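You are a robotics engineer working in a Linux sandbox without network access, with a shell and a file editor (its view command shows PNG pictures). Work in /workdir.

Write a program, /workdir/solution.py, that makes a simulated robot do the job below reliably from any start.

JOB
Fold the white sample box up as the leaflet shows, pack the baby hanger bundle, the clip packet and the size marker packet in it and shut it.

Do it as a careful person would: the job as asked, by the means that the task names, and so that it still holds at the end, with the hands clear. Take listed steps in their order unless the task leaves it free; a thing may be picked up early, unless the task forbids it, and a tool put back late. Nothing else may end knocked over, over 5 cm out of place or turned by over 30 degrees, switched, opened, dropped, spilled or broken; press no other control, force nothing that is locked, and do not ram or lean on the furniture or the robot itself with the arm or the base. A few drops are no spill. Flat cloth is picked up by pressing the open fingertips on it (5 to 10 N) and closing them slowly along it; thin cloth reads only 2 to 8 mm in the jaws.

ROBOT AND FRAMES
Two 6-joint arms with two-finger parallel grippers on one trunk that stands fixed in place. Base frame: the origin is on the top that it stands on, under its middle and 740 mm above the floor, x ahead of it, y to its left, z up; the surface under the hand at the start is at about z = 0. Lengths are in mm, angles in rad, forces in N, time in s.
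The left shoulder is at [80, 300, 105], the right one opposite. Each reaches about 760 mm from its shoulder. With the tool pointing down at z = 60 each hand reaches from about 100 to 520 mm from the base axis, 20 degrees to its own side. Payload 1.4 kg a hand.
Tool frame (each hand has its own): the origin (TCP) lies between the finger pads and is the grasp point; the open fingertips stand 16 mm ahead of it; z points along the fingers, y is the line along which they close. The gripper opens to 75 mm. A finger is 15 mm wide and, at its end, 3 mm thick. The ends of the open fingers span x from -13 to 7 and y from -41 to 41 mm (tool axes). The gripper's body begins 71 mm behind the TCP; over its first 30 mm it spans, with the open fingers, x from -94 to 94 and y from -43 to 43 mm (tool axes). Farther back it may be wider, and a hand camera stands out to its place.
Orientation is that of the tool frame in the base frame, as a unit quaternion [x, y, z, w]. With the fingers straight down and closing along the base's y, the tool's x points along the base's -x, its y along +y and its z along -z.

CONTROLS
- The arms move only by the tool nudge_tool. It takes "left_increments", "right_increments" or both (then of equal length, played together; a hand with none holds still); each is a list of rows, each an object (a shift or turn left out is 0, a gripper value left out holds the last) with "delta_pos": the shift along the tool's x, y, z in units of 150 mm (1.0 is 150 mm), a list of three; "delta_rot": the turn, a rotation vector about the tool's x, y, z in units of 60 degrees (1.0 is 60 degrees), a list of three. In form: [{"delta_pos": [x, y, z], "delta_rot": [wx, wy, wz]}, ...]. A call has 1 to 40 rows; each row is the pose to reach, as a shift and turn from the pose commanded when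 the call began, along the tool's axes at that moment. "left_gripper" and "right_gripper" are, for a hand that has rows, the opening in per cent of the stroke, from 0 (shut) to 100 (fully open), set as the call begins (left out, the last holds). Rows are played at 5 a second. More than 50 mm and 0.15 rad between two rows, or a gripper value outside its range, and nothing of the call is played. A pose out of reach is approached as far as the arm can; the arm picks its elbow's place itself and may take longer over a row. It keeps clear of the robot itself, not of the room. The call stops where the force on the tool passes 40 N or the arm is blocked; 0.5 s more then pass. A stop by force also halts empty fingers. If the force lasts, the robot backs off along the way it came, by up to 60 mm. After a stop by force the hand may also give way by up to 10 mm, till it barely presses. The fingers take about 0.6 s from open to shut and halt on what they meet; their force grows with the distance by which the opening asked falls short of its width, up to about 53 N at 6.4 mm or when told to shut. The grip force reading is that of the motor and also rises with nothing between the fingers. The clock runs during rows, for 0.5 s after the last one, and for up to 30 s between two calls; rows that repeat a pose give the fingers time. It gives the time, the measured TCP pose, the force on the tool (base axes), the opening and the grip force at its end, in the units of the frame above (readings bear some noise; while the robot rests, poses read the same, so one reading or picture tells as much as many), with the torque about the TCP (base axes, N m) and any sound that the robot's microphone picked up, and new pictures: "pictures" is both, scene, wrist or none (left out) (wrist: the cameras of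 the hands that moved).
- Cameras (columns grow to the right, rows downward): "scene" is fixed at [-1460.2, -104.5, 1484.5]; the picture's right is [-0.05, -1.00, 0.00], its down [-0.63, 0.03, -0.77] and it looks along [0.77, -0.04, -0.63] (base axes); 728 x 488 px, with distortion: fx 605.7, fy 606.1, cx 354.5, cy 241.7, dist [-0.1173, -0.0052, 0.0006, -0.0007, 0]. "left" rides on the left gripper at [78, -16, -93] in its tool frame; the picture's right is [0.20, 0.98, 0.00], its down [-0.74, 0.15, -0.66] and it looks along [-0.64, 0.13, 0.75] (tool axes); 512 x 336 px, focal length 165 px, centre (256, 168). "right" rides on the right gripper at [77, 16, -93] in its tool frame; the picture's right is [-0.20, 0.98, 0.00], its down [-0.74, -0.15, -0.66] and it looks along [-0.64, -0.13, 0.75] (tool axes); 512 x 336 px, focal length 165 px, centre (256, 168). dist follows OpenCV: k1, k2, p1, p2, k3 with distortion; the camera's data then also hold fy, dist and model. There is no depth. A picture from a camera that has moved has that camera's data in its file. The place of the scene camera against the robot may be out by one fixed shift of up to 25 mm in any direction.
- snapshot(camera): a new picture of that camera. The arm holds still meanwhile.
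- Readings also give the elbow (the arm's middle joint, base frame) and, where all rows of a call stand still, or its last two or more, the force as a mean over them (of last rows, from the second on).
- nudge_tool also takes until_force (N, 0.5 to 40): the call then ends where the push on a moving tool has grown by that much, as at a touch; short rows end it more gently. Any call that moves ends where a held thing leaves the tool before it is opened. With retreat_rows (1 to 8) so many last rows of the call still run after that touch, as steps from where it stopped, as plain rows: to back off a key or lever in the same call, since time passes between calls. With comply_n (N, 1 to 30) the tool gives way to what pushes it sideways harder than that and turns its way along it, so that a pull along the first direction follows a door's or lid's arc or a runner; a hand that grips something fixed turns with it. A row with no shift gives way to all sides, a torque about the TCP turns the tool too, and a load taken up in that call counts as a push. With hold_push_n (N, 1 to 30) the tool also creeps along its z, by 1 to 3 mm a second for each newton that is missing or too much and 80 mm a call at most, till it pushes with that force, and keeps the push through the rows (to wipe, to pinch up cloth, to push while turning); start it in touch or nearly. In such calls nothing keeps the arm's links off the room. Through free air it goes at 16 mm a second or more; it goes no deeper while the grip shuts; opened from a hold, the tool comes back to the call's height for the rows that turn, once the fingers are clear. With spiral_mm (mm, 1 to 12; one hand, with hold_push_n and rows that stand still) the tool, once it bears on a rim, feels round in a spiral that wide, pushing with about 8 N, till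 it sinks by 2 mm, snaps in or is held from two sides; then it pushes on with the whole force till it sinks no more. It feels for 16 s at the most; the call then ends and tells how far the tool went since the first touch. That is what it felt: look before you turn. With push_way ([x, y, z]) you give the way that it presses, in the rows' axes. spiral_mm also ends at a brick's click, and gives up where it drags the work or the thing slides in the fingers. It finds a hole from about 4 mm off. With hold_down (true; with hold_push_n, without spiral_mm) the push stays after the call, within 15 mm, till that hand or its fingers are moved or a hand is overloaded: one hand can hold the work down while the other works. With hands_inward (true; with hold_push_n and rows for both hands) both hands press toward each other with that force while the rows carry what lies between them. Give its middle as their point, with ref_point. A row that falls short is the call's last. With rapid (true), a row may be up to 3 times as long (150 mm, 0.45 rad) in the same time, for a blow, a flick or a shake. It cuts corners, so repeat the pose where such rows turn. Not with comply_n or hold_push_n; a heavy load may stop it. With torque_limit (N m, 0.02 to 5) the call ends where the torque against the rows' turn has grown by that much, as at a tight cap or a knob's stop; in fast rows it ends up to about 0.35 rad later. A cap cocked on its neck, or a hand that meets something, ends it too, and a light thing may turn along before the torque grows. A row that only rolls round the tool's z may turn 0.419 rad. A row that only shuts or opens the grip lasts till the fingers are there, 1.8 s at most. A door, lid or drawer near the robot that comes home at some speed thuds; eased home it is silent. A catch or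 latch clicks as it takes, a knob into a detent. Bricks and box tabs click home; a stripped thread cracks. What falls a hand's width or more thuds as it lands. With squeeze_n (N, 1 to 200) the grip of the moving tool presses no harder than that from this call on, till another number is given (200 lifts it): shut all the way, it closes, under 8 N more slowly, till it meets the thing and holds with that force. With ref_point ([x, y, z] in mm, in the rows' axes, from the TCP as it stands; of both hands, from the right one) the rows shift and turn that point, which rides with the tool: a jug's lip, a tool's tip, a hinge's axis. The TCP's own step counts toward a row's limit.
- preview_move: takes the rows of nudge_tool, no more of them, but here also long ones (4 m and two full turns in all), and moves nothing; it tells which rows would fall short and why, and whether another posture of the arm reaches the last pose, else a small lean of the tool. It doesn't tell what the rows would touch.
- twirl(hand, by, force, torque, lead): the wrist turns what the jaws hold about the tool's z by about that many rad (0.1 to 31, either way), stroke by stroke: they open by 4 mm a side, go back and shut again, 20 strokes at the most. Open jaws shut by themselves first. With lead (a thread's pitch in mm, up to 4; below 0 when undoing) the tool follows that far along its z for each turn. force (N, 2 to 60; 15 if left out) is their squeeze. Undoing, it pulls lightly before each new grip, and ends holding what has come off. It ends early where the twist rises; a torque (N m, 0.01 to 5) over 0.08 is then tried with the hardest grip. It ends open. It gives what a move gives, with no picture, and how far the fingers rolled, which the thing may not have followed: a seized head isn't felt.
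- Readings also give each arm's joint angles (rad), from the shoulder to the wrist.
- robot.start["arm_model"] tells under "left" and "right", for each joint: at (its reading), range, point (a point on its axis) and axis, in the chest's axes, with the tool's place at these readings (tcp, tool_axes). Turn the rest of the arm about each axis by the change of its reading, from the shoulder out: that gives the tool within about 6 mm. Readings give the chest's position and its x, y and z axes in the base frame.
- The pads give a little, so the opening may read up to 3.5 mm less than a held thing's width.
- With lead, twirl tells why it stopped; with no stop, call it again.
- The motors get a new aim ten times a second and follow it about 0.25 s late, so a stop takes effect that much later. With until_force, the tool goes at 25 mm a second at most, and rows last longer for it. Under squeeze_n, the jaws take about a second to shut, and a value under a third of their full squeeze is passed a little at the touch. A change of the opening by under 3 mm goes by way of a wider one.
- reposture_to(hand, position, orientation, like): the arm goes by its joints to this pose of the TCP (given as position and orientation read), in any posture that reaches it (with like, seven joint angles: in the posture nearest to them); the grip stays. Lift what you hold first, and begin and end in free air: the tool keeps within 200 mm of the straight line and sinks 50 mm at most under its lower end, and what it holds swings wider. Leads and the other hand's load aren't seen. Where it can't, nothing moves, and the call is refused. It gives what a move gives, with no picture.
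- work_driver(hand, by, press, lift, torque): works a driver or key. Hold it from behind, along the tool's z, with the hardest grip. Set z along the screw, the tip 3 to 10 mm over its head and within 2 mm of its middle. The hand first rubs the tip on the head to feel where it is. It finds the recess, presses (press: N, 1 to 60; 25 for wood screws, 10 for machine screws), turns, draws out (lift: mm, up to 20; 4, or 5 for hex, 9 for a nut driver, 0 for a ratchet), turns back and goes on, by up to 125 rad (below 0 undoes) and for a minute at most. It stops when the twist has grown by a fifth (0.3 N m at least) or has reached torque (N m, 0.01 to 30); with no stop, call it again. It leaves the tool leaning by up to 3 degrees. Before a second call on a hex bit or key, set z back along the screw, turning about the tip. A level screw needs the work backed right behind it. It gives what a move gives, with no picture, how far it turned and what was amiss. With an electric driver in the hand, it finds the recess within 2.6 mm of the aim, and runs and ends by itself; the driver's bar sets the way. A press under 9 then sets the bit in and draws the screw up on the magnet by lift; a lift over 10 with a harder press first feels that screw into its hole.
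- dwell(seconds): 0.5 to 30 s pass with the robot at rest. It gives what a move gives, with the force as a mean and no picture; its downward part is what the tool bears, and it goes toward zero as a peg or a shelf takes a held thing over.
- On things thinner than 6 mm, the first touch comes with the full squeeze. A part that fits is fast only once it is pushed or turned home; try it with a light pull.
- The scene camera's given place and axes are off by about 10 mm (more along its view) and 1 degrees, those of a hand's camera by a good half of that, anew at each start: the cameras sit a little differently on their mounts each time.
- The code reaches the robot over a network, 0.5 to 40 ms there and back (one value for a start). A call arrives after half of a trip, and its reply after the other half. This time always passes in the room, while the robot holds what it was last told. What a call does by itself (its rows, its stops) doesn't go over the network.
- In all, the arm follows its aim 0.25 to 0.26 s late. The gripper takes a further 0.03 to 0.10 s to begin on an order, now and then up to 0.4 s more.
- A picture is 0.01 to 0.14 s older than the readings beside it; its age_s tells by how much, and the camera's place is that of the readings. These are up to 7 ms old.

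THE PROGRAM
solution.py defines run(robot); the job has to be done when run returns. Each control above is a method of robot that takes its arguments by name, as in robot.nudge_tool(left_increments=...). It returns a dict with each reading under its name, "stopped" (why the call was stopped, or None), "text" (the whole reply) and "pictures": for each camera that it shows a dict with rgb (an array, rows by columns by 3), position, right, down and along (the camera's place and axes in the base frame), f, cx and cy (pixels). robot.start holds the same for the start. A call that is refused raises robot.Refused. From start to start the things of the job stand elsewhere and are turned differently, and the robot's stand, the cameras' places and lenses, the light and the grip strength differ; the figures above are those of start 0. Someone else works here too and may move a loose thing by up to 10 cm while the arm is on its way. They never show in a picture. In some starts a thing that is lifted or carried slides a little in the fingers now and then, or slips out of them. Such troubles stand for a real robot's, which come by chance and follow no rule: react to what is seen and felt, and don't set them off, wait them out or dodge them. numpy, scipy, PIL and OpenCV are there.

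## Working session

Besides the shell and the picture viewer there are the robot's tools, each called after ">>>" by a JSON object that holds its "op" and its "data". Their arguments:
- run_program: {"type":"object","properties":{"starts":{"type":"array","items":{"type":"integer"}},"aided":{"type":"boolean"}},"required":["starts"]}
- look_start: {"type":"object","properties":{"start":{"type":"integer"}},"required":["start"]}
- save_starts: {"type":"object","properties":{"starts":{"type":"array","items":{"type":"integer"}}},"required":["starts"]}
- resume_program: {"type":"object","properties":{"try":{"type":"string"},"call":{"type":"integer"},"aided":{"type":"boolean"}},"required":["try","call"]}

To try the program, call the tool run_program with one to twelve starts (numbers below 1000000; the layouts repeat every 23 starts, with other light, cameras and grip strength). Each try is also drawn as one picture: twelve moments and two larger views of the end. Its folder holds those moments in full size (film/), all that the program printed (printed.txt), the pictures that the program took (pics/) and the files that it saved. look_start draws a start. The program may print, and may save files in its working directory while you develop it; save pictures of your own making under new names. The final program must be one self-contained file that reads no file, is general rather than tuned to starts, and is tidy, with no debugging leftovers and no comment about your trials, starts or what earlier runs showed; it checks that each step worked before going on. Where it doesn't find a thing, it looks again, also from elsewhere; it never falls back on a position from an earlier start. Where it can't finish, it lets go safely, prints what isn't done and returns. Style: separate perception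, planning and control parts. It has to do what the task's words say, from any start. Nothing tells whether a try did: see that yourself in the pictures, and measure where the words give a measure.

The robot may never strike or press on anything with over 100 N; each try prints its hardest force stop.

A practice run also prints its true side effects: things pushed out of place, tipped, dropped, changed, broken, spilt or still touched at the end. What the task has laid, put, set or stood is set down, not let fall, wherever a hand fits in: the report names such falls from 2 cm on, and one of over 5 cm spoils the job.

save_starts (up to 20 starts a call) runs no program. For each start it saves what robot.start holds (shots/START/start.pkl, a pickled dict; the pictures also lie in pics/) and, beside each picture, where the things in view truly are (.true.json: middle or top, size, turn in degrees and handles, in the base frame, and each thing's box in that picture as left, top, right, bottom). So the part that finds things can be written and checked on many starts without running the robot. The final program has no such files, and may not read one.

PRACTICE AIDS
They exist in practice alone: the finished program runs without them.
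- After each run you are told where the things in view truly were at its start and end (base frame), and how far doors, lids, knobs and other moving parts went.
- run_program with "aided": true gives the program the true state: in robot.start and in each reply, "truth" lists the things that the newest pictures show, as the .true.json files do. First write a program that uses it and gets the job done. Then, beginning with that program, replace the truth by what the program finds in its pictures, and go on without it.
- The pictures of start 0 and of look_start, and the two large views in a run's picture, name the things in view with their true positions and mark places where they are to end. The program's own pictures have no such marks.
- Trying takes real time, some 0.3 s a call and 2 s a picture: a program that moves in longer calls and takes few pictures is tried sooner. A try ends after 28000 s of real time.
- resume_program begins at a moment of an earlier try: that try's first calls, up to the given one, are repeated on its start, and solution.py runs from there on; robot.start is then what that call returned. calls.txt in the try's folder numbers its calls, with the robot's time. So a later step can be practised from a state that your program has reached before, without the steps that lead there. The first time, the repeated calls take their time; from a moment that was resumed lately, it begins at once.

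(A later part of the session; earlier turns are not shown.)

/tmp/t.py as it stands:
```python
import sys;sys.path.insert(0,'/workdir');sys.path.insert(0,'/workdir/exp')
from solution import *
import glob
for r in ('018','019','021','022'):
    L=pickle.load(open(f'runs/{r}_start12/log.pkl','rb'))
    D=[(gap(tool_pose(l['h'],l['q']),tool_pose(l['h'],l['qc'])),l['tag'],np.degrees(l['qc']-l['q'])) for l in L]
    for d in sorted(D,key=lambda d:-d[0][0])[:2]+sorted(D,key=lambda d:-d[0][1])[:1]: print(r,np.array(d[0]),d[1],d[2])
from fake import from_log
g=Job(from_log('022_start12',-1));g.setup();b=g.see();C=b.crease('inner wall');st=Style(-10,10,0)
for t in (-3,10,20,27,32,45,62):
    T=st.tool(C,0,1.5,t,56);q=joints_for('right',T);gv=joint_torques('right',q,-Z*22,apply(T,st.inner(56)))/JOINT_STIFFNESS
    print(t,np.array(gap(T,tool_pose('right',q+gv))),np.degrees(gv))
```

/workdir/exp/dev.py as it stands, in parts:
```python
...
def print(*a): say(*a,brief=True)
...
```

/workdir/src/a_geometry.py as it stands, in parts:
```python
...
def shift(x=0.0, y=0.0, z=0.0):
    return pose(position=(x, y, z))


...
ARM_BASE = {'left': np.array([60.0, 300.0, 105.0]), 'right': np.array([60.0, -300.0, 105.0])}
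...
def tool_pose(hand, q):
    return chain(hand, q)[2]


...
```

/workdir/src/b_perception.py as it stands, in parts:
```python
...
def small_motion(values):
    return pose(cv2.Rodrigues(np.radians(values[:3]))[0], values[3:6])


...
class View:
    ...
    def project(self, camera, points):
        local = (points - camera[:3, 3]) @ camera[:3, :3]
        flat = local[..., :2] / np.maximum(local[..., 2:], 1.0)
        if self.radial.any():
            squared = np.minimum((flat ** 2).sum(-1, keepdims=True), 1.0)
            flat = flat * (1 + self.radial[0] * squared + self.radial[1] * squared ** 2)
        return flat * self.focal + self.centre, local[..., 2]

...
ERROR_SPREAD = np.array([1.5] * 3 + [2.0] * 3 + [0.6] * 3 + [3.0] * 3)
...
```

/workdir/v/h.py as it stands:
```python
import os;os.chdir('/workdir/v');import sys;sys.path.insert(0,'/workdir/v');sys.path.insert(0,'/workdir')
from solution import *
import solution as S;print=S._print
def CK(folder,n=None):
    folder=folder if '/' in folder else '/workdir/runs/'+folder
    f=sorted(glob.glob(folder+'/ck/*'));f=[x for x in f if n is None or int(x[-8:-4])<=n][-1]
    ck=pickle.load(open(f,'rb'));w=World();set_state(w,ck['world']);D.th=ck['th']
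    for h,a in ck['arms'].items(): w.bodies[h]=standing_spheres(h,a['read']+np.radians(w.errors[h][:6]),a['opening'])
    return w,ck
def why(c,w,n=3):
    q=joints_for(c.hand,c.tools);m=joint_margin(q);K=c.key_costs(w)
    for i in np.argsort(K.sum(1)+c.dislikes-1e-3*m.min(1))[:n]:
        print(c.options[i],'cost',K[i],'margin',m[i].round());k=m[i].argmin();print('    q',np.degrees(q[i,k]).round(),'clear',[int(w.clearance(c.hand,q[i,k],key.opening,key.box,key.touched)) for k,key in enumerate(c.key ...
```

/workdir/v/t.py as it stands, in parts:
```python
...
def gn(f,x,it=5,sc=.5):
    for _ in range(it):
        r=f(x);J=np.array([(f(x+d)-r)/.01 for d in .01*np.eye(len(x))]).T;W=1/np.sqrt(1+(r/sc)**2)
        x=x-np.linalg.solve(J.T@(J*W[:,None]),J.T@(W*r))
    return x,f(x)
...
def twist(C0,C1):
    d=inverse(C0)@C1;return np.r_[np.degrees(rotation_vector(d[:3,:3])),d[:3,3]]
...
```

```bash
cd /workdir && export OPENBLAS_NUM_THREADS=1 && cat v/h.py v/cal.py - > v/t.py <<'E'
np.set_printoptions(precision=2)
data=pickle.load(open('/workdir/v/caldata.pkl','rb'))
def f(x):
    R=[];k=9
    for i,(s,hand,oo,ap,v) in enumerate(data):
        e=x[k+17*i:k+17*i+12];b=x[k+17*i+12:k+17*i+17];B=shift(*ARM_BASE[hand])@small_motion(np.r_[b[:2]+x[7:9],0,b[2:]])@shift(*-ARM_BASE[hand])
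        for o in oo:
            dq=e[:6]+np.r_[0,x[3:7]*o['g'][1:5],0]
            C=B@tool_pose(hand,o['q']+np.radians(dq))@o['mount']@small_motion(e[6:]);R.append(o['L']@twist(C,o['C'])/2)
        R.append((v.project(v.mount@small_motion(e[6:]),x[:3]*np.array([(1,1,1),(1,-1,1)]))[0]-ap).ravel()/.5);R.append(e/ERROR_SPREAD/np.r_[[1]*9,2,2,2]);R.append(b/(.3,.3,10,10,3))
    return np.concatenate(R+[(x[:3]-(7,39,8))/(4,1.5,4)])
x,r=gn(f,np.r_[7,39,8,np.zeros(6+6*17)],3,2.)
print('apex',x[:3],'G',x[3:7],'tilt',x[7:9],'chi2 %.2f'%np.mean(r**2))
for i,d in enumerate(data): print('  ',d[1],x[9+17*i:9+17*i+17])
print(np.array([o['g'] for o in data[1][2]][:6]),np.degrees([o['q'] for o in data[1][2]][:6]))
E
time python3 - < v/t.py; grep -av "read \[\|choice" runs/057_start2/full.txt | sed -n '40,150p' | cut -c1-150
```

```text
apex [ 4.75 39.33 15.37] G [0.02 0.04 0.82 1.33] tilt [ 0.07 -0.65] chi2 1.04
   left [ 0.31  0.01  0.47  0.62 -0.62 -0.31  0.64  0.07 -0.55  2.2  -0.98 11.85 -0.16 -0.03  5.22 -0.34 -2.01]
   right [ 0.14 -0.12 -0.02 -1.67 -0.65  3.42 -0.13  0.31 -0.44  2.16  1.13  7.44 -0.11  0.32 -7.08 -1.33  1.38]
   left [ -0.35   0.06  -0.29  -3.39   0.44   0.42  -0.33  -0.31   0.02   0.79   4.9   -0.87   0.16   0.14 -10.55   3.56  -0.77]
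   right [ -0.05   0.16  -0.06  -0.87  -0.98   2.03   0.67  -0.38  -0.01  -3.69  -4.18 -12.06  -0.    -0.17  -3.27   1.92   1.33]
   left [ 1.03  0.06  0.18  2.88 -1.79 -3.73  0.07  0.25 -0.24 -1.8  -0.52 -1.53  0.36 -0.12  6.55  3.28 -2.31]
   right [-0.8  -0.01  0.3   0.85  3.59  0.42  0.47 -0.41  0.51  5.94 -3.71 -6.69 -0.22 -0.11  4.7  -4.8  -0.05]
[[ 0.    8.86  5.08 -0.03 -0.01 -0.  ]
 [ 0.    5.9   5.11 -0.    0.   -0.  ]
 [ 0.    5.84  5.12  0.    0.01 -0.  ]
 [ 0.    5.69  5.13  0.01  0.01  0.  ]
 [ 0.    5.09  3.95 -0.68 -0.25 -0.  ]
 [ 0.    5.06  3.94 -0.68 -0.26 -0.  ]] [[  0.64  26.11  73.45  81.47   0.69   0.17]
 [  9.8    5.22  96.14  78.77  -0.1   -0.07]
 [-35.09   4.79  96.55  78.49  -0.55   0.29]
 [-75.6    3.77  97.47  78.34  -0.54  -0.14]
 [-57.8    7.58 121.39  78.9   30.74  39.39]
 [-57.86   7.44 121.75  78.8   31.15  39.72]]
54  > drag right size marker packet
55   r:travel:1605 tip[-43 -329 80] e[3 1 3]2d F[1 10 -1] g75.2 
56    check size marker packet (809 41 87) err(11.9 8.8 -1.1)
57   r:drag:2053 tip[-52 -340 30] e[-2 -2 12]2d F[-1 0 3] g0.0 
58   r:drag:2054 tip[-1 -287 28] e[-15 -13 10]4d F[-2 -6 5] g0.0 
59   r:drag:2056 tip[9 -280 77] e[-5 -6 0]2d F[-1 0 -2] g0.0 
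60   r:drag:2057 tip[9 -275 76] e[-4 -1 -1]2d F[-1 0 -3] g75.1 
61    check size marker packet (747 59 94) err(9.6 7.9 1.8)
61  > rest left
62   l:travel:1605 tip[699 196 126] e[1 -1 2]0d F[0 -1 0] g75.0 
62  > drag right size marker packet
63   r:travel:1605 tip[-10 -291 83] e[-4 -1 6]2d F[1 10 -4] g75.1 
64    check size marker packet (743 54 91) err(10.5 1.9 -0.9)
65   r:drag:2053 tip[-12 -286 26] e[-4 -1 9]2d F[1 -4 9] g0.2 
66   r:drag:2054 tip[-13 -224 7] e[-6 4 -9]2d F[0 -6 3] g0.2 (420 -100 74)
67   r:drag:2056 tip[-13 -236 78] e[-6 -4 1]2d F[1 -1 -2] g0.2 (416 -102 74)
68   r:drag:2057 tip[-13 -231 76] e[-6 1 -1]2d F[1 -1 -2] g74.6 
69    spot size marker packet True (756 62 -75) err(9.2 7.2 13.0)
69    check size marker packet (756 62 -75) err(9.2 7.2 13.0)
69  > rest left
70   l:travel:1605 tip[697 119 126] e[1 -1 2]0d F[0 -1 -2] g75.0 
70  > drag right size marker packet
71   r:travel:1605 tip[-14 -376 81] e[-6 1 4]1d F[-1 11 -3] g74.6 
72    check size marker packet (754 63 -88) err(7.5 6.1 0.1)
73   r:drag:2053 tip[-12 -377 27] e[-5 -1 10]2d F[-1 -6 7] g0.1 
74   r:drag:2054 tip[13 -352 26] e[-13 -13 8]4d F[-1 -8 6] g0.1 
75   r:drag:2056 tip[22 -345 72] e[-4 -6 -5]2d F[0 0 -2] g0.1 
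76   r:drag:2057 tip[22 -340 72] e[-4 -2 -5]2d F[0 -5 -1] g75.0 
77    check size marker packet (725 74 -86) err(7.0 7.2 1.8)
77  > rest left
78   l:travel:1605 tip[697 118 127] e[1 -1 3]1d F[2 -1 -2] g75.0 
78  > drag right size marker packet
79   r:travel:1605 tip[9 -357 80] e[-7 -2 3]1d F[0 7 -3] g75.0 
80    check size marker packet (723 68 -88) err(9.6 1.8 -0.3)
81   r:drag:2053 tip[6 -352 26] e[-5 -1 9]1d F[2 -4 8] g0.0 
82   r:drag:2054 tip[3 -261 8] e[-6 -1 -9]2d F[0 -7 1] g0.0 
83   r:drag:2056 tip[5 -267 78] e[-5 -6 0]2d F[-1 0 -2] g0.0 
84   r:drag:2057 tip[5 -261 76] e[-5 -1 -1]1d F[-1 0 -3] g74.8 
85    spot size marker packet True (718 67 -90) err(8.7 5.9 -1.6)
85    check size marker packet (718 67 -90) err(8.7 5.9 -1.6)
85  > rest left
86   l:travel:1605 tip[697 118 128] e[1 -1 4]1d F[1 -1 0] g75.0 
86  > drag right size marker packet
87   r:travel:1605 tip[9 -345 78] e[-4 1 1]1d F[-1 9 -4] g74.8 
88    check size marker packet (715 69 -88) err(5.9 4.9 0.5)
89   r:drag:2053 tip[11 -344 26] e[-4 0 9]1d F[-1 -1 4] g0.1 
90   r:drag:2054 tip[11 -269 24] e[-4 -14 7]3d F[1 -7 5] g0.1 
91   r:drag:2056 tip[11 -258 78] e[-3 -4 1]2d F[-1 0 -2] g0.1 
92   r:drag:2057 tip[11 -254 76] e[-4 0 -1]1d F[-1 -1 -1] g74.5 
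93    check size marker packet (650 31 -90) err(5.9 4.3 0.4)
93  > rest left
94   l:travel:1605 tip[697 118 128] e[1 -1 4]1d F[0 -1 -1] g75.0 
94  > transfer right size marker packet 
95   r:travel:1605 tip[11 -267 82] e[-1 1 2]1d F[-2 8 -3] g67.5 
96    check size marker packet (644 29 -90) err(3.1 -1.6 0.0)
97   r:transfer:2024 tip[12 -262 6] e[-1 1 4]1d F[1 0 2] g67.5 
98   r:transfer:2025 tip[12 -262 6] e[-1 1 3]0d F[0 2 3] g38.7 
99   r:transfer:2032 tip[13 -263 72] e[0 -1 -8]0d F[0 -1 -3] g38.7 
100   r:travel:1605 tip[400 8 80] e[0 2 0]0d F[-5 1 -2] g38.7 
101   r:transfer:2038 tip[398 9 7] e[-2 2 5]1d F[0 0 5] g38.7 
102   r:transfer:2039 tip[401 7 5] e[1 1 2]0d F[-1 0 2] g51.8 
103   r:transfer:2040 tip[403 7 74] e[3 0 -6]1d F[0 -1 -3] g51.8 
104   r:transfer:2041 tip[400 7 75] e[0 1 -5]1d F[0 0 -3] g74.6 
105    check size marker packet (226 247 -30) err(3.8 -2.8 -0.0)
105  > rest left
106   l:travel:1605 tip[697 118 128] e[1 -1 4]1d F[0 -1 0] g75.0 
106 == 2 fold the sides up t223
106  > stroke left side 60
107   r:travel:1605 tip[-149 -76 21] e[-2 2 -2]1d F[-2 -5 0] g70.7 
108 trying again, as the box is not where it was
108  > back_off left
108  > back_off right
109   r:back_off:1797 tip[-149 -76 21] e[-1 2 -2]1d F[0 0 -1] g74.6 
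110   r:back_off:1799 tip[-151 -80 91] e[-1 -2 -3]0d F[0 0 -3] g74.6 
112   r:travel:1605 tip[-93 -45 65] e[-1 0 -1]1d F[-3 -4 1] g74.6 
114   r:travel:1605 tip[-95 29 69] e[2 1 -1]0d F[-3 -2 -1] g74.6 
115  > stroke left side 60
116   r:travel:1605 tip[-143 -3 26] e[0 -2 -1]0d F[1 3 -1] g71.0 
118   r:stroke:1830 tip[-141 2 3] e[2 2 2]1d F[0 -1 6] g70.5 
119   r:stroke:1834 tip[-143 3 1] e[0 3 0]2d F[4 -2 26] g70.1 
120   r:stroke:1841 tip[-139 2 1] e[-2 3 0]1d F[-1 -1 21] g62.2 (417 -102 74)
121   r:stroke:1844 tip[-137 4 11] e[-1 3 -3]0d F[-4 0 15] g49.4 (416 -102 75) ls=4
122   r:stroke:1847 tip[-119 2 5] e[8 3 -14]3d F[1 0 17] g10.4 (417 -103 74)
123   r:stroke:1852 tip[-114 1 4] e[-8 1 1]2d F[2 2 8] g0.2 (419 -104 74)
124   r:stroke:1854 tip[-103 1 7] e[7 3 3]2d F[5 3 2] g23.9 (421 -109 73)
125   r:stroke:1855 tip[-107 -3 80] e[-2 -1 0]1d F[-1 2 -3] g24.1 (422 -110 73)
127   r:travel:1605 tip[-26 -15 62] e[-1 2 0]1d F[0 -3 0] g24.1 
128 BAD look err(-1.4 7.9 0.2) 
128  > stroke left side 60
129   r:travel:1605 tip[-144 -28 27] e[0 0 -1]0d F[3 3 -1] g70.2 
131   r:stroke:1830 tip[-141 -24 3] e[3 4 2]1d F[0 0 6] g70.2 
132   r:stroke:1834 tip[-142 -24 1] e[2 4 0]1d F[5 -1 25] g69.7 
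133   r:stroke:1834 tip[-142 -24 1] e[2 4 0]1d F[1 -2 23] g69.8 
134   r:stroke:1841 tip[-138 -26 2] e[0 3 0]1d F[-2 -2 21] g63.4 (422 -111 73)
135   r:stroke:1844 tip[-136 -25 12] e[0 3 -1]1d F[-3 0 20] g58.4 (422 -110 73) ls=28
136   r:stroke:1847 tip[-140 -23 14] e[0 0 0]0d F[0 0 1] g55.9 (421 -109 74) ls=21
136 trying again, as a move was stopped: stopped in row 1 (right hand): the force on the tool passed its limit at 40 N (the readings are from after th
136  > back_off left
136  > back_off right
137   r:back_off:1797 tip[-147 -24 18] e[-5 -1 4]2d F[-1 1 3] g74.7 (421 -108 74) ls=9
138   r:back_off:1799 tip[-129 -25 81] e[-3 -2 0]0d F[-1 0 -2] g74.6 (420 -107 74)
140   r:travel:1605 tip[-25 -19 62] e[1 1 0]1d F[0 -3 1] g74.6 
141 BAD look err(-1.0 7.3 -0.4) ls9-3 rbe0+3
141  > stroke left side 60
142   r:travel:1605 tip[-142 -28 31] e[3 0 -3]1d F[3 3 -1] g74.6 
144   r:stroke:1830 tip[-142 -26 3] e[4 2 0]1d F[0 -1 5] g74.6 
145   r:stroke:1834 tip[-142 -26 1] e[4 2 -2]1d F[-1 -2 25] g74.5 
146   r:stroke:1841 tip[-136 -27 2] e[2 1 -1]1d F[-4 -2 22] g65.6 
147   r:stroke:1844 tip[-137 -27 12] e[1 1 -1]1d F[-3 -2 21] g56.1 (419 -105 74) ls=30
148   r:stroke:1847 tip[-134 -26 18] e[2 2 -3]2d F[-2 0 25] g54.4 (419 -104 74) ls=49
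149   r:stroke:1847 tip[-126 -26 25] e[2 2 -2]1d F[-5 1 23] g53.4  ls=70
real	0m17.790s
user	0m17.004s
sys	0m0.193s
```

```bash
cd /workdir && grep -av "read \[\|choice\|travel\|back_off" runs/057_start2/full.txt | awk '$1>=150 && $1<=520' | cut -c1-120 | sed 's/ tip\[/[/; s/ r:/ /' | grep -av "stroke:18[345][04] .*g[0-9.]* *$" | head -230
```

```text
151   stroke:1854[-132 -27 42] e[0 1 3]1d F[1 0 -4] g74.8 (418 -104 74) ls=37
152   stroke:1855[-150 -29 77] e[-4 -1 -3]1d F[2 3 -1] g74.8 
161  > stroke left side 55
164   stroke:1830[-137 -25 3] e[4 3 0]1d F[0 -1 5] g64.1 
165   stroke:1834[-137 -25 1] e[4 4 -2]1d F[-2 -1 26] g63.9 
166   stroke:1841[-126 -25 2] e[2 3 -1]1d F[-2 -1 22] g42.0  ls=52
167   stroke:1847[-116 -25 5] e[15 4 -5]5d F[1 -2 21] g23.2  ls=88
168   stroke:1847[-110 -22 3] e[11 4 -7]4d F[3 1 25] g2.5 (418 -104 75) ls=127 lbe=-6
169   stroke:1852[-113 -24 7] e[-4 2 4]2d F[1 3 10] g2.7 (422 -105 74) ls=79 lbe=-1
170   stroke:1854[-111 -25 5] e[9 1 1]2d F[4 3 2] g26.6  ls=64
171   stroke:1855[-122 -23 77] e[1 -1 -3]1d F[-1 1 -2] g26.5 (420 -97 75)
180 BAD look err(-1.4 7.6 -0.9) ls63+3 lbe-1-3
180  > stroke right side 60
183   stroke:1830[146 1 3] e[2 1 1]0d F[0 -1 2] g70.8 
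184   stroke:1834[148 0 0] e[4 0 -1]1d F[-1 -2 24] g70.4 
185   stroke:1841[139 -1 0] e[2 0 -1]1d F[2 0 19] g54.1 (419 -96 75)
186   stroke:1844[136 -1 11] e[1 -1 -2]1d F[2 -2 19] g53.9  rs=22
187   stroke:1847[123 0 11] e[-5 0 -9]2d F[0 -1 18] g30.5 (419 -95 75) rs=6
188   stroke:1847[110 0 2] e[-4 0 -14]3d F[3 2 14] g0.1 (418 -94 75)
189   stroke:1852[111 -1 3] e[5 -1 0]2d F[-2 2 4] g0.1 
190   stroke:1854[99 0 7] e[-2 2 3]1d F[-4 2 0] g24.0 (411 -82 76)
191   stroke:1855[99 -4 81] e[2 -1 1]1d F[0 1 -3] g23.7 
194 BAD look err(-2.3 -0.4 -1.6) ls63+10 rs6+5
194  > stroke right side 60
197   stroke:1830[146 1 5] e[0 1 2]0d F[-1 -2 3] g75.0 
198   stroke:1834[149 -1 1] e[2 -1 -2]1d F[0 -1 21] g74.9 
199   stroke:1841[138 -2 2] e[0 -1 -2]1d F[2 -2 20] g55.0 (410 -81 76)
200   stroke:1844[135 -2 11] e[0 -1 -2]1d F[4 -2 17] g54.7  rs=26
201   stroke:1847[130 0 18] e[-1 0 -4]1d F[1 1 24] g54.2  rs=46
202   stroke:1847[123 -1 25] e[-1 -1 -2]1d F[2 1 22] g53.8  rs=66
204   stroke:1854[131 1 43] e[3 -1 4]1d F[-2 1 -3] g74.7 (412 -82 75) rs=34
205   stroke:1855[148 1 81] e[5 -2 1]3d F[-3 3 -2] g74.7 
210 BAD look err(-1.5 -0.9 -0.7) rs34+11 rlw0+6 rfe0-3 rbe0-3
210  > stroke right side 55
213   stroke:1830[143 2 5] e[1 2 2]0d F[0 0 2] g68.8 
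214   stroke:1834[143 0 1] e[1 0 -2]0d F[0 -1 23] g68.7 (411 -82 75) rs=32
215   stroke:1841[132 -3 2] e[4 -1 -1]2d F[3 -1 19] g47.9 (411 -82 76) rs=35
216   stroke:1847[123 -2 6] e[-9 0 -5]3d F[-1 -1 19] g31.6 (412 -81 76) rs=73
217   stroke:1847[112 -1 5] e[-8 0 -8]4d F[-1 0 24] g15.1 (411 -80 76) rs=110
218   stroke:1847[112 0 7] e[-2 1 -2]3d F[6 1 29] g17.9 (412 -81 76) rs=121
220   stroke:1854[122 -2 27] e[2 0 3]1d F[-3 -1 -2] g42.1 (412 -81 76) t1 rs=94
221   stroke:1855[129 -2 80] e[5 -1 0]3d F[-2 3 -1] g41.6 (412 -81 76) rs=68
230  > bend_side left side
233   take_panel:1864[-119 -49 28] e[3 1 -2]1d F[-1 0 2] g38.6 
234   pinch:1790[-121 -52 28] e[5 -1 -2]2d F[-2 1 6] g2.0 (411 -76 75) ls=69
235   bend_side:1878[-93 -49 17] e[5 -5 0]2d F[-6 0 7] g2.7 (412 -70 77) ls=146 lfe=-13 lbe=-26
237   bend_side:1881[-114 -51 29] e[-4 -1 -2]2d F[2 2 1] g1.9 (419 -81 73) ls=86 lbe=-15
238   leave_panel:1870[-113 -50 28] e[2 1 -3]1d F[2 4 -2] g24.3 (415 -78 74) ls=85
239   leave_panel:1871[-120 -55 86] e[-1 -4 -2]1d F[1 -2 -3] g24.3 
248 BAD look err(-0.8 3.3 -0.5) lfe-13+13 rs67+3
248  > bend_side right side
251   take_panel:1864[119 -24 30] e[-1 4 0]1d F[2 0 2] g40.2 
252   pinch:1790[117 -27 30] e[-4 1 0]1d F[2 0 4] g2.1  rs=71
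253   bend_side:1878[85 -25 21] e[-1 -5 3]2d F[4 3 11] g4.4 (422 -74 74) rs=143 rfe=-10 rbe=-10
255   bend_side:1881[110 -26 32] e[7 0 1]3d F[-2 3 -1] g2.3 (413 -66 75) rs=88 rfe=-15 rbe=-16
256   leave_panel:1870[107 -27 32] e[2 1 1]1d F[-2 3 -2] g24.1 (413 -70 75)
257   leave_panel:1871[112 -32 89] e[2 -4 2]1d F[-1 0 -2] g24.1 
266 BAD look err(-2.7 -1.7 -1.0) ls85+6 llw0-5 lbe-15+3 rlw0+3 rfe-15+16 rbe-16+7
266 == 3 crease the inner wall t647
266  > slide (497 -85 47)
269   take_wall:1977[-111 2 34] e[3 2 -2]1d F[-1 0 1] g36.3 
270   pinch:1790[-113 0 33] e[3 0 -3]1d F[-2 0 4] g2.1 (412 -69 75)
271   slide:1991[-118 -1 34] e[4 -1 -1]1d F[1 6 -1] g2.1 (495 -77 48) ls=84 rs=87
272   leave_wall:1981[-116 0 34] e[4 -1 -1]2d F[0 0 0] g28.3 (495 -78 48)
273   leave_wall:1982[-124 -2 84] e[2 -2 -3]1d F[1 0 -2] g28.3 
276  > stroke inner wall 60
279   stroke:1830[28 -188 5] e[2 2 4]0d F[-1 -1 5] g68.2 
280   stroke:1834[27 -188 1] e[0 2 0]0d F[-3 8 23] g67.1 
281   stroke:1834[27 -188 2] e[0 2 0]0d F[-1 -4 21] g68.2 
282   stroke:1841[27 -183 2] e[0 2 0]0d F[-1 -3 22] g57.9 
283   stroke:1844[27 -176 9] e[0 7 -3]1d F[-2 -3 20] g57.4  wt=9 iw=14
284   stroke:1847[27 -175 19] e[1 5 -3]1d F[-1 -3 14] g52.1  iw=32
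285   stroke:1847[27 -167 24] e[1 4 -2]1d F[-3 4 16] g52.1  wt=6 iw=56
287   stroke:1854[25 -176 40] e[-1 2 1]0d F[1 1 -3] g74.8 (493 -78 48) wt=-1 iw=27
288   stroke:1855[29 -204 79] e[3 -12 1]3d F[0 6 -2] g74.8 
297 BAD look err(-2.4 -4.8 -0.6) wt-1-3 iw27+7 lfe-13-5 rfe-15-3
297  > stroke inner wall 60
300   stroke:1830[32 -186 13] e[2 3 10]1d F[0 0 1] g70.7 
301   stroke:1834[29 -185 3] e[-1 4 0]2d F[0 1 22] g70.7  wt=1
302   stroke:1841[30 -174 4] e[-1 0 1]2d F[1 -4 20] g51.0 (493 -79 48) wt=5 iw=38
303   stroke:1847[29 -160 6] e[-2 19 -6]3d F[0 -1 16] g26.6  wt=11 iw=74
304   stroke:1847[28 -151 3] e[-2 15 -9]3d F[0 -2 10] g2.5 (493 -78 48) wt=7 iw=120
305   stroke:1852[26 -158 9] e[0 -6 6]3d F[-1 6 4] g2.3 (497 -77 49) wt=1 iw=79
306   stroke:1854[28 -163 15] e[2 0 12]2d F[-1 9 -1] g26.4  iw=60
307   stroke:1855[28 -163 81] e[2 4 3]1d F[1 -7 3] g26.4 (488 -77 49)
316  > stroke inner wall 60
319   stroke:1830[24 -178 12] e[1 4 9]1d F[0 0 2] g52.3 
320   stroke:1834[24 -179 5] e[1 3 2]1d F[1 -1 23] g52.3 (487 -78 49)
321   stroke:1841[26 -168 6] e[3 0 3]2d F[1 -3 19] g33.3 (488 -77 49) iw=62
322   stroke:1847[23 -154 5] e[1 19 -4]3d F[2 -1 17] g11.4  wt=6 iw=95
323   stroke:1852[24 -160 8] e[1 -3 6]2d F[0 6 3] g2.7  wt=1 iw=79
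324   stroke:1854[25 -168 16] e[2 1 12]2d F[-2 9 -1] g26.5  iw=60
325   stroke:1855[24 -167 81] e[0 3 3]1d F[1 -7 3] g26.5 (481 -79 49)
334 == 4 fold the front ears in t834
343  > pin
345   l:pin:1815[48 240 9] e[-4 1 6]1d F[-1 0 3] g0.2 
346   l:pin:1816[53 245 -3] e[2 7 -6]2d F[-1 -2 26] g0.2 
346  > bend_ear right front ear
349   bend_ear:1900[117 -115 37] e[2 6 9]1d F[0 0 2] g63.5 
350   bend_ear:1901[102 -116 35] e[3 4 7]1d F[3 -5 3] g2.4 (481 -76 49) bw=-2 l=1 rs=90 rfe=11
351   bend_ear:1902[84 -93 34] e[8 2 6]3d F[2 -6 2] g2.4  bw=0 l=0 rs=92 rfe=81
352   bend_ear:1906[91 -107 35] e[6 6 7]1d F[-2 5 0] g2.4  rfe=43
353   bend_ear:1907[90 -108 37] e[5 6 9]1d F[-2 7 -1] g20.4  rs=88 rfe=40
354   bend_ear:1908[92 -112 77] e[6 2 3]2d F[1 0 -2] g20.4 
363  > pin
363  > bend_ear right front ear
365 trying again, as the box is not where it was
376  > pin
376  > bend_ear right front ear
379   bend_ear:1900[75 -122 37] e[0 4 9]1d F[0 -1 2] g63.6 
380   bend_ear:1901[67 -108 31] e[1 1 2]1d F[2 -5 0] g2.1  bw=-2 l=2 rfe=68
381   bend_ear:1902[87 -50 31] e[0 2 2]3d F[2 -3 -3] g2.1 (481 -76 49) t1 bw=-3 l=4 rfe=151
383   bend_ear:1906[63 -94 32] e[1 3 4]1d F[0 5 -2] g2.1  rfe=85
384   bend_ear:1907[61 -93 34] e[-1 3 6]1d F[-1 6 0] g20.0 (481 -76 49) bw=-1 l=1
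385   bend_ear:1908[65 -100 82] e[2 -3 7]2d F[0 1 -2] g20.0 
394  > pin
394  > bend_ear left front ear
397   bend_ear:1900[-124 -116 35] e[0 3 8]1d F[-1 1 2] g40.2 
398   bend_ear:1901[-124 -119 34] e[0 0 7]1d F[-1 2 3] g2.2  lfe=-14
399   bend_ear:1902[-88 -77 36] e[1 2 5]0d F[2 -3 2] g2.2  ls=85 lfe=112
400   bend_ear:1906[-90 -104 37] e[0 2 7]2d F[1 5 -2] g2.2  lfe=61
401   bend_ear:1907[-90 -104 38] e[1 1 7]2d F[0 -1 0] g20.3  lfe=56
402   bend_ear:1908[-94 -108 81] e[2 -3 5]2d F[1 -1 -2] g20.3 
411  > pin
411  > bend_ear left front ear
414   bend_ear:1900[-76 -113 36] e[-1 3 6]1d F[-2 -1 3] g51.7 
415   bend_ear:1901[-71 -104 33] e[0 2 2]1d F[-2 -4 0] g2.1  lfe=70
416   bend_ear:1902[-92 -49 31] e[1 1 2]3d F[1 -6 0] g2.3  bw=-2 l=2 lfe=148
418   bend_ear:1906[-68 -91 36] e[0 4 5]2d F[-2 6 -2] g2.1 (481 -76 49) t1 lfe=86
419   bend_ear:1907[-69 -92 36] e[-1 3 5]1d F[0 0 0] g20.3 (481 -76 49) lfe=84
420   bend_ear:1908[-70 -98 83] e[2 -2 6]2d F[1 1 -3] g20.3 
429 == 5 fold the front wall up t1137
429  > pin
429  > break_front
432   break_front:1916[-21 -132 15] e[-2 6 4]1d F[0 -8 1] g74.7  wt=2 iw=74 bw=-1
433   break_front:1917[-21 -121 7] e[-3 5 4]1d F[1 -7 0] g74.8  iw=83 l=1
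434   break_front:1918[-20 -123 3] e[-2 3 0]1d F[-1 -2 17] g74.8 
435   break_front:1920[-20 -122 3] e[-2 2 0]1d F[0 -3 20] g72.5  wt=4 iw=87
436   break_front:1922[-21 -121 12] e[-3 7 -3]1d F[0 -3 20] g65.1  fw=19
437   break_front:1922[-21 -116 18] e[-3 4 -4]1d F[-1 -5 13] g62.5  fw=34 wt=7
438   break_front:1922[-21 -114 28] e[-3 0 1]1d F[-2 -11 8] g52.5  fw=49
440   break_front:1924[-20 -140 39] e[-2 -43 33]12d F[-4 -5 4] g2.4  fw=36 wt=5 iw=84
441   break_front:1925[-18 -114 21] e[0 -18 17]5d F[-2 -1 0] g75.1  fw=31 wt=4 iw=82
442   break_front:1926[-15 -158 112] e[4 -3 12]3d F[-2 6 -1] g75.1  fw=27 wt=1 iw=60
451  > pin
451  > raise_front
454   raise_front:1934[-16 -146 61] e[1 3 8]1d F[0 0 2] g60.1 
455   pinch:1790[-15 -148 60] e[2 1 7]1d F[0 0 2] g2.0  iw=67
456   raise_front:1937[-14 -138 73] e[3 -1 7]1d F[1 -5 2] g2.0 (481 -76 49) t2 fw=33 bw=2
457   raise_front:1937[-15 -127 79] e[2 -4 4]2d F[2 -5 2] g2.0  fw=42 iw=69
458   raise_front:1937[-15 -111 86] e[2 -4 6]2d F[3 -6 2] g2.0  fw=55 iw=65
459   raise_front:1937[-16 -87 84] e[0 3 1]1d F[4 -5 2] g2.0 (481 -76 49) fw=78 iw=54 bw=-0 lfe=88 rfe=88
460   raise_front:1937[-16 -69 83] e[1 3 1]1d F[5 -6 2] g2.0  fw=90 iw=50 lfe=90 rfe=90
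461   raise_front:1938[-15 -70 83] e[1 3 2]1d F[1 -3 1] g2.0 
463   raise_front:1940[-16 -125 78] e[1 1 5]1d F[-1 4 -2] g2.0  fw=49 iw=62 lfe=86 rfe=88
464   raise_front:1941[-17 -123 78] e[0 3 5]1d F[-2 6 -2] g24.0  iw=61
465   raise_front:1942[-16 -111 128] e[0 -2 10]3d F[-1 0 -2] g24.0 
474 == 6 roll the inner wall over t1249
474  > pin
474  > roll_inner_wall
477   roll_inner_wall:1952[-5 -147 76] e[-1 -2 5]2d F[0 -6 1] g50.0  fw=55 iw=63
478   roll_inner_wall:1952[-3 -135 76] e[1 -3 3]2d F[0 -7 3] g50.0  fw=63 iw=67
479   roll_inner_wall:1952[-3 -122 75] e[1 -2 2]1d F[-1 -7 2] g49.8  fw=74 iw=71
480   roll_inner_wall:1952[-2 -107 71] e[1 0 1]1d F[-1 -7 3] g50.1  fw=85 wt=4 iw=78 lfe=89 rfe=89
481   roll_inner_wall:1952[-3 -99 69] e[1 -4 3]2d F[0 -6 4] g49.6  fw=90 iw=80 lfe=90 rfe=90
482   roll_inner_wall:1952[-3 -99 68] e[1 -7 3]2d F[-1 -8 4] g49.4  wt=5 iw=83
483   roll_inner_wall:1952[-2 -80 58] e[1 9 0]1d F[0 -4 3] g50.0  wt=7 iw=97
484   roll_inner_wall:1952[-3 -78 51] e[1 10 2]1d F[0 -3 4] g50.3  iw=104
485   roll_inner_wall:1954[-3 -78 49] e[0 0 1]1d F[0 -5 4] g31.3  fw=88 wt=8 iw=116
486   roll_inner_wall:1954[-3 -79 46] e[0 0 0]0d F[-1 0 1] g29.1  fw=90 iw=122
486 trying again, as a move was stopped: stopped in row 4 (right hand): the held thing left the tool; the commanded pose
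497  > pin
498   l:pin:1811[49 244 29] e[1 1 -8]0d F[3 3 -2] g0.2 
500   l:pin:1815[54 244 2] e[6 6 -1]2d F[0 1 5] g0.2 
501   l:pin:1816[57 247 -5] e[8 9 -8]3d F[1 2 26] g0.2 
501  > roll_inner_wall
504   roll_inner_wall:1952[-4 -147 70] e[0 -7 -3]1d F[-1 -7 2] g50.0  fw=56 iw=70
505   roll_inner_wall:1952[-5 -131 74] e[-1 -2 0]0d F[0 -6 1] g50.0  fw=68
506   roll_inner_wall:1952[-5 -117 74] e[-1 0 1]0d F[-1 -7 1] g50.0  fw=78 iw=72 lfe=88
507   roll_inner_wall:1952[-4 -105 72] e[0 1 1]1d F[-1 -8 3] g50.0  fw=87 iw=75 lfe=89 rfe=89
508   roll_inner_wall:1952[-4 -101 69] e[-1 -5 2]1d F[-1 -8 4] g49.8  fw=90 wt=3 iw=81
509   roll_inner_wall:1952[-3 -93 66] e[0 -1 0]1d F[0 -6 3] g49.8  wt=5 iw=89
510   roll_inner_wall:1952[-2 -82 57] e[2 8 -1]2d F[0 -5 3] g49.8  iw=100
511   roll_inner_wall:1952[-2 -83 54] e[1 6 4]1d F[-1 -4 4] g50.4  iw=105
512   roll_inner_wall:1954[-3 -80 49] e[1 0 1]1d F[1 -5 6] g31.3  fw=87 wt=7 iw=117
513   roll_inner_wall:1954[-3 -80 44] e[0 0 0]0d F[-1 -1 1] g26.3  fw=90 iw=127 ls=86
513 trying again, as a move was stopped: stopped in row 4 (right hand): the held thing left the tool; the commanded pose
```

```bash
cd /workdir && grep -av "read \[\|choice\|travel\|back_off" runs/057_start8/full.txt | cut -c1-110 | sed 's/ tip\[/[/; s/ r:/ /' | grep -av "stroke:18\(30\|34\|55\)\|leave_\|pinch\|bend_ear:190[0678]\|> pin\|l:pin" | awk '$1>=54' | head -150
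```

```text
64  calibrated [-0.7 -1.5  1.4  0.3  3.8  1.   0.4  0.2 -0.1  3.3 -4.2 -6.8] [ 1.6  0.4  1.9  3.  -1.4 -2.9 -0
65  leaflet (537 255 -43) (553 249 -44)
65    spot baby hanger bundle True (8 312 -35) err(-8.9 -3.6 0.4)
65    spot clip packet True (225 393 24) err(20.0 -18.2 1.3)
65    spot size marker packet True (887 16 90) err(11.5 -5.2 -1.0)
65 == 1 make room for the box t172
65  > rest left
66  > drag right size marker packet
68    check size marker packet (918 9 171) err(-15.4 -22.3 79.8)
68  > rest left
69 == 2 fold the sides up t203
69  > stroke left side 60
74   stroke:1841[-142 -19 2] e[0 0 0]0d F[0 -2 4] g58.4 (472 -89 27)
74 trying again, as a move was stopped: stopped in row 5 (right hand): the force on the tool passed its limit 
79 BAD look err(-3.8 8.4 0.4) 
79  > stroke left side 60
81 trying again, as the box is not where it was
92 BAD look err(-3.4 8.5 0.2) ls0+4 llw0-5
92  > stroke left side 60
97   stroke:1841[-141 -22 -1] e[-4 6 -2]2d F[-3 0 27] g61.4 (472 -89 28)
98   stroke:1844[-138 -23 13] e[-3 5 0]2d F[-4 2 21] g59.5  ls=25
99   stroke:1847[-130 -22 18] e[2 5 -4]2d F[-2 2 19] g46.0 (473 -88 28) ls=12
100   stroke:1847[-117 -21 12] e[5 6 -12]2d F[-3 4 17] g16.2 
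102   !! right hand out of reach, approached as far as the arm can: row 1 (row 1: joint 4 at its end (1 is at 
102   stroke:1854[-120 -21 23] e[-7 6 6]2d F[-3 2 0] g24.0 
112 BAD look err(-2.3 7.5 0.5) llw0-6 lfe0-3
112  > stroke left side 60
117   stroke:1841[-136 -26 2] e[1 2 -1]1d F[-5 0 23] g65.9 (472 -89 28)
118   stroke:1844[-138 -27 13] e[1 2 0]1d F[-3 0 15] g56.1 (473 -85 28) ls=32 lbe=-2
119   stroke:1847[-134 -26 20] e[2 2 -1]2d F[-7 0 19] g53.3 (474 -84 28) ls=51 lbe=-5
120   stroke:1847[-126 -26 27] e[4 0 1]2d F[-6 2 21] g52.5 (475 -82 29) ls=71 lbe=-0
122   stroke:1854[-134 -27 44] e[2 -2 5]2d F[2 -1 -3] g74.9 (476 -81 29) ls=39 lbe=1
130 BAD look err(1.8 6.8 1.1) llw0-8 rbe0+3
130  > stroke left side 55
135   stroke:1841[-128 -24 2] e[-1 4 0]1d F[-1 1 22] g47.0  ls=48
136   stroke:1847[-120 -24 7] e[13 4 -4]4d F[-2 2 17] g29.5  ls=83
137   stroke:1847[-108 -24 6] e[14 4 -7]4d F[-3 2 17] g6.1  ls=124
138   stroke:1852[-114 -25 8] e[-4 3 6]2d F[-1 -3 11] g2.6  ls=79
139   stroke:1854[-116 -22 7] e[5 6 3]1d F[1 2 -1] g26.3  ls=64
143 BAD look err(-0.5 8.6 0.8) llw0-3 rfe0-4
143  > stroke right side 60
149   stroke:1841[141 1 4] e[5 4 2]2d F[2 -1 18] g53.2 (486 -68 32)
150   stroke:1844[136 2 14] e[3 5 1]1d F[4 -1 18] g52.9  rs=22
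151   stroke:1847[128 5 20] e[1 7 0]1d F[4 -2 18] g53.2  rs=42
152   stroke:1847[120 6 23] e[0 9 -4]2d F[-2 1 24] g53.2  rs=61
154   stroke:1854[132 2 47] e[5 3 8]1d F[0 0 -4] g75.1 (484 -70 31) rs=31
162 BAD look err(0.6 4.5 1.2) ls64+7 llw0-6 rs31+13 rfe0-5
162  > stroke right side 55
167   stroke:1841[138 3 6] e[10 4 3]3d F[3 -1 20] g52.1 (486 -68 32) rs=18
168   stroke:1847[135 4 14] e[1 5 2]1d F[4 -1 18] g52.0  rs=36
169   stroke:1847[127 7 20] e[-2 8 0]2d F[2 -1 18] g52.0 (485 -69 32) rs=55
170   stroke:1847[122 8 20] e[-2 9 -4]3d F[-2 1 22] g52.0  rs=69
172   stroke:1854[133 5 45] e[5 6 8]2d F[0 -1 -4] g74.9  rs=36
182 BAD look err(0.6 2.3 0.9) rs36+12 rfe0-3
182  > stroke right side 55
187   stroke:1841[138 6 6] e[11 6 3]3d F[5 0 17] g51.2 (486 -66 32) rs=17
188   stroke:1847[135 7 15] e[1 7 2]1d F[3 -1 17] g51.2  rs=35
189   stroke:1847[127 10 20] e[-2 10 0]2d F[2 -1 18] g51.2  rs=54
190   stroke:1847[121 11 21] e[-3 11 -3]2d F[-3 3 23] g51.2  rs=69
192   stroke:1854[132 5 42] e[3 5 5]2d F[-1 0 -3] g75.1 (485 -67 32) rs=38
200 BAD look err(-4.2 6.1 0.4) ls63+6 llw0-7 lbe0-4 rs38+5
200  > stroke right side 55
202 trying again, as the box is not where it was
211  > stroke right side 55
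216   stroke:1841[138 8 6] e[12 3 3]3d F[4 -1 19] g51.5 (487 -66 32) rs=18
217   stroke:1847[135 9 14] e[1 4 2]2d F[3 -2 18] g51.6  rs=36
218   stroke:1847[128 11 21] e[-2 6 0]2d F[4 -1 17] g51.6  rs=55
219   stroke:1847[121 13 21] e[-3 9 -4]2d F[-3 2 23] g51.6  rs=70
221   stroke:1854[132 9 43] e[3 5 6]1d F[0 0 -3] g75.0 (486 -66 32) rs=39
231 BAD look err(0.9 5.6 0.7) llw0-7 rlw0-4
231  > stroke right side 55
236   stroke:1841[133 6 5] e[7 6 2]2d F[2 0 17] g46.8 (486 -65 32)
237   stroke:1847[130 7 12] e[-2 7 1]2d F[3 -1 17] g46.1  rs=54
238   stroke:1847[123 9 17] e[-4 9 -1]2d F[2 -1 20] g44.8  rs=74
239   stroke:1847[117 12 17] e[-5 12 -5]3d F[-3 1 24] g43.6  rs=90
241   stroke:1854[132 6 43] e[4 5 8]2d F[0 0 -4] g68.0 (486 -66 32) rs=48
249  > slide (497 -85 47)
252   take_wall:1977[-117 9 37] e[4 5 3]2d F[-2 0 2] g41.7 
254   slide:1991[-122 8 38] e[9 4 4]3d F[1 4 -1] g1.9 (503 -75 46)
263  > bend_side left side
266   take_panel:1864[-110 -23 32] e[7 4 2]2d F[0 0 2] g44.1 
268   bend_side:1878[-87 -24 24] e[12 -2 7]4d F[-4 1 8] g3.3 (505 -59 48) ls=142 lfe=-8 lbe=-8 rs=47
270   bend_side:1881[-113 -26 36] e[2 2 4]1d F[1 -1 0] g1.9 (501 -71 47) ls=86 lfe=-10 lbe=-11
281 BAD look err(-0.6 13.7 0.6) llw0-7 lfe-10+10 lbe-11+20 rfe0+4 rbe0-16
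281  > stroke right side 55
283 trying again, as the box is not where it was
292 BAD look err(2.4 5.3 -0.0) lfe-10+3 lbe-11+4 rs47+3 rlw0-3
292  > stroke right side 55
297   stroke:1841[129 3 5] e[6 3 1]2d F[3 -2 18] g36.2 (501 -66 48) rs=52
298   stroke:1847[119 4 7] e[-8 4 -2]3d F[1 -3 18] g16.4  rs=90
299   stroke:1847[110 6 4] e[-5 6 -4]6d F[5 -3 21] g5.5  rs=117
300   stroke:1852[114 5 7] e[7 4 5]2d F[-3 3 2] g2.8 (504 -64 49) rs=79
301   stroke:1854[125 5 15] e[7 4 11]2d F[-5 4 -1] g26.8  rs=61
309 BAD look err(1.8 9.0 0.4) 
309  > bend_side right side
312   take_panel:1864[124 8 32] e[3 8 2]2d F[6 -2 0] g48.9 
314   bend_side:1878[88 10 23] e[4 1 5]1d F[-1 1 11] g4.2 (512 -68 46) rs=143 rfe=-10 rbe=-10
316   bend_side:1881[114 8 39] e[12 4 8]4d F[-4 3 -2] g2.0 (511 -57 49) t1 rs=87 rfe=-15 rbe=-15
321 BAD look err(0.6 6.8 -0.3) rfe-15+13
321 == 3 crease the inner wall t874
321  > stroke inner wall 60
327   stroke:1841[8 -178 4] e[8 4 2]2d F[-1 -1 19] g53.1 (510 -63 49)
328   stroke:1844[7 -166 10] e[7 13 -3]2d F[-1 1 20] g36.9 
329   stroke:1847[6 -147 5] e[6 18 -10]4d F[-1 -3 8] g0.0 (513 -63 49)
330   stroke:1852[7 -151 8] e[8 -6 5]3d F[-2 6 4] g0.0 (519 -61 49)
331   stroke:1854[8 -147 14] e[10 3 10]2d F[-1 7 0] g23.9 (524 -60 49)
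341  > stroke inner wall 60
347   stroke:1841[13 -176 4] e[9 2 0]1d F[1 -2 20] g58.4 (524 -61 49)
348   stroke:1844[14 -169 15] e[9 8 -1]2d F[0 -4 16] g58.1  wt=11 iw=14
349   stroke:1847[12 -153 12] e[8 22 -12]5d F[0 -2 8] g19.3 (523 -61 49) wt=-0 iw=9
350   stroke:1847[12 -143 6] e[8 15 -8]4d F[-2 3 12] g0.2 
351   stroke:1852[12 -150 9] e[11 -9 4]4d F[0 5 3] g0.2 (535 -58 49)
352   stroke:1854[12 -145 16] e[11 1 10]2d F[-1 10 -1] g24.5 (540 -57 49) wt=-2 iw=8
362  > stroke inner wall 60
371   stroke:1841[11 -175 5] e[8 3 -3]1d F[0 -5 19] g61.1 (540 -57 49)
372   stroke:1844[12 -168 17] e[9 9 -3]2d F[0 -5 15] g57.0 (539 -57 49) wt=8 iw=28
373   stroke:1847[12 -165 25] e[9 13 -4]3d F[-1 -4 10] g51.6 (534 -58 49) wt=11 iw=43
374   stroke:1847[12 -156 29] e[9 10 -3]3d F[-2 4 16] g50.7 (536 -57 49) wt=6 iw=67
376   stroke:1854[12 -167 50] e[10 2 4]1d F[-1 0 -4] g75.0  wt=-0 iw=35
386 BAD look err(1.6 7.3 0.5) fw-0+5 wt-0-4 llw1-5 rlw0+8
386  > stroke inner wall 60
388 trying again, as the box is not where it was
399 BAD look err(2.4 5.3 0.9) llw1-3 rbe-15+4
399  > stroke inner wall 60
404   stroke:1841[20 -179 6] e[5 -6 3]2d F[0 -3 18] g50.8 (536 -56 49) t1
405   stroke:1847[20 -173 14] e[5 6 2]2d F[-1 -3 16] g50.9 (536 -56 49) fw=-1 wt=-2 iw=25
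406   stroke:1847[20 -167 23] e[5 8 3]2d F[0 -1 13] g50.6  wt=-0 iw=43
407   stroke:1847[20 -158 29] e[7 5 3]2d F[-2 4 16] g50.4 (541 -54 49) wt=2 iw=62
409   stroke:1854[18 -168 48] e[5 -2 9]2d F[-1 -1 -3] g74.4 (542 -55 49) wt=-0 iw=33
419 BAD look err(4.0 4.7 0.1) fw-0+3 wt-0-15 iw33+18 ls84-3 llw1+16 lfe-10-5 rlw0-3
419  > stroke inner wall 60
424   stroke:1841[14 -173 6] e[0 0 3]1d F[0 -3 18] g46.2 (543 -54 49)
425   stroke:1847[14 -168 12] e[-1 9 1]2d F[0 -2 15] g44.9  iw=52
426   stroke:1847[14 -163 21] e[0 10 3]2d F[0 -2 13] g43.8  wt=4 iw=69
427   stroke:1847[16 -154 26] e[1 7 3]2d F[-2 3 15] g42.6 (548 -54 49) iw=91
429   stroke:1854[14 -165 44] e[0 1 8]1d F[-1 1 -4] g66.2 (546 -54 49) wt=-0 iw=49
439 == 4 fold the front ears in t1189
447  > bend_ear right front ear
451   bend_ear:1901[123 -112 25] e[-1 2 -2]1d F[3 -5 0] g2.0  rfe=-18
452   bend_ear:1902[84 -85 28] e[-1 5 -2]1d F[3 -3 -1] g1.9  fw=0 bw=-2 l=2 rs=84 rfe=80
464 BAD look err(2.0 5.2 0.1) wt-0+8 llw1-4 rlw0-4 rfe33-3
464  > bend_ear right front ear
464 trying again, as the right hand cannot reach where it is needed
473 BAD look err(2.2 6.6 0.4) fw0+3 llw1+6 rfe33-3
473  > bend_ear right front ear
473 trying again, as the right hand cannot reach where it is needed
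484 BAD look err(2.2 8.2 0.4) fw0+3
484  > bend_ear right front ear
484 trying again, as the right hand cannot reach where it is needed
495  > bend_ear right front ear
```

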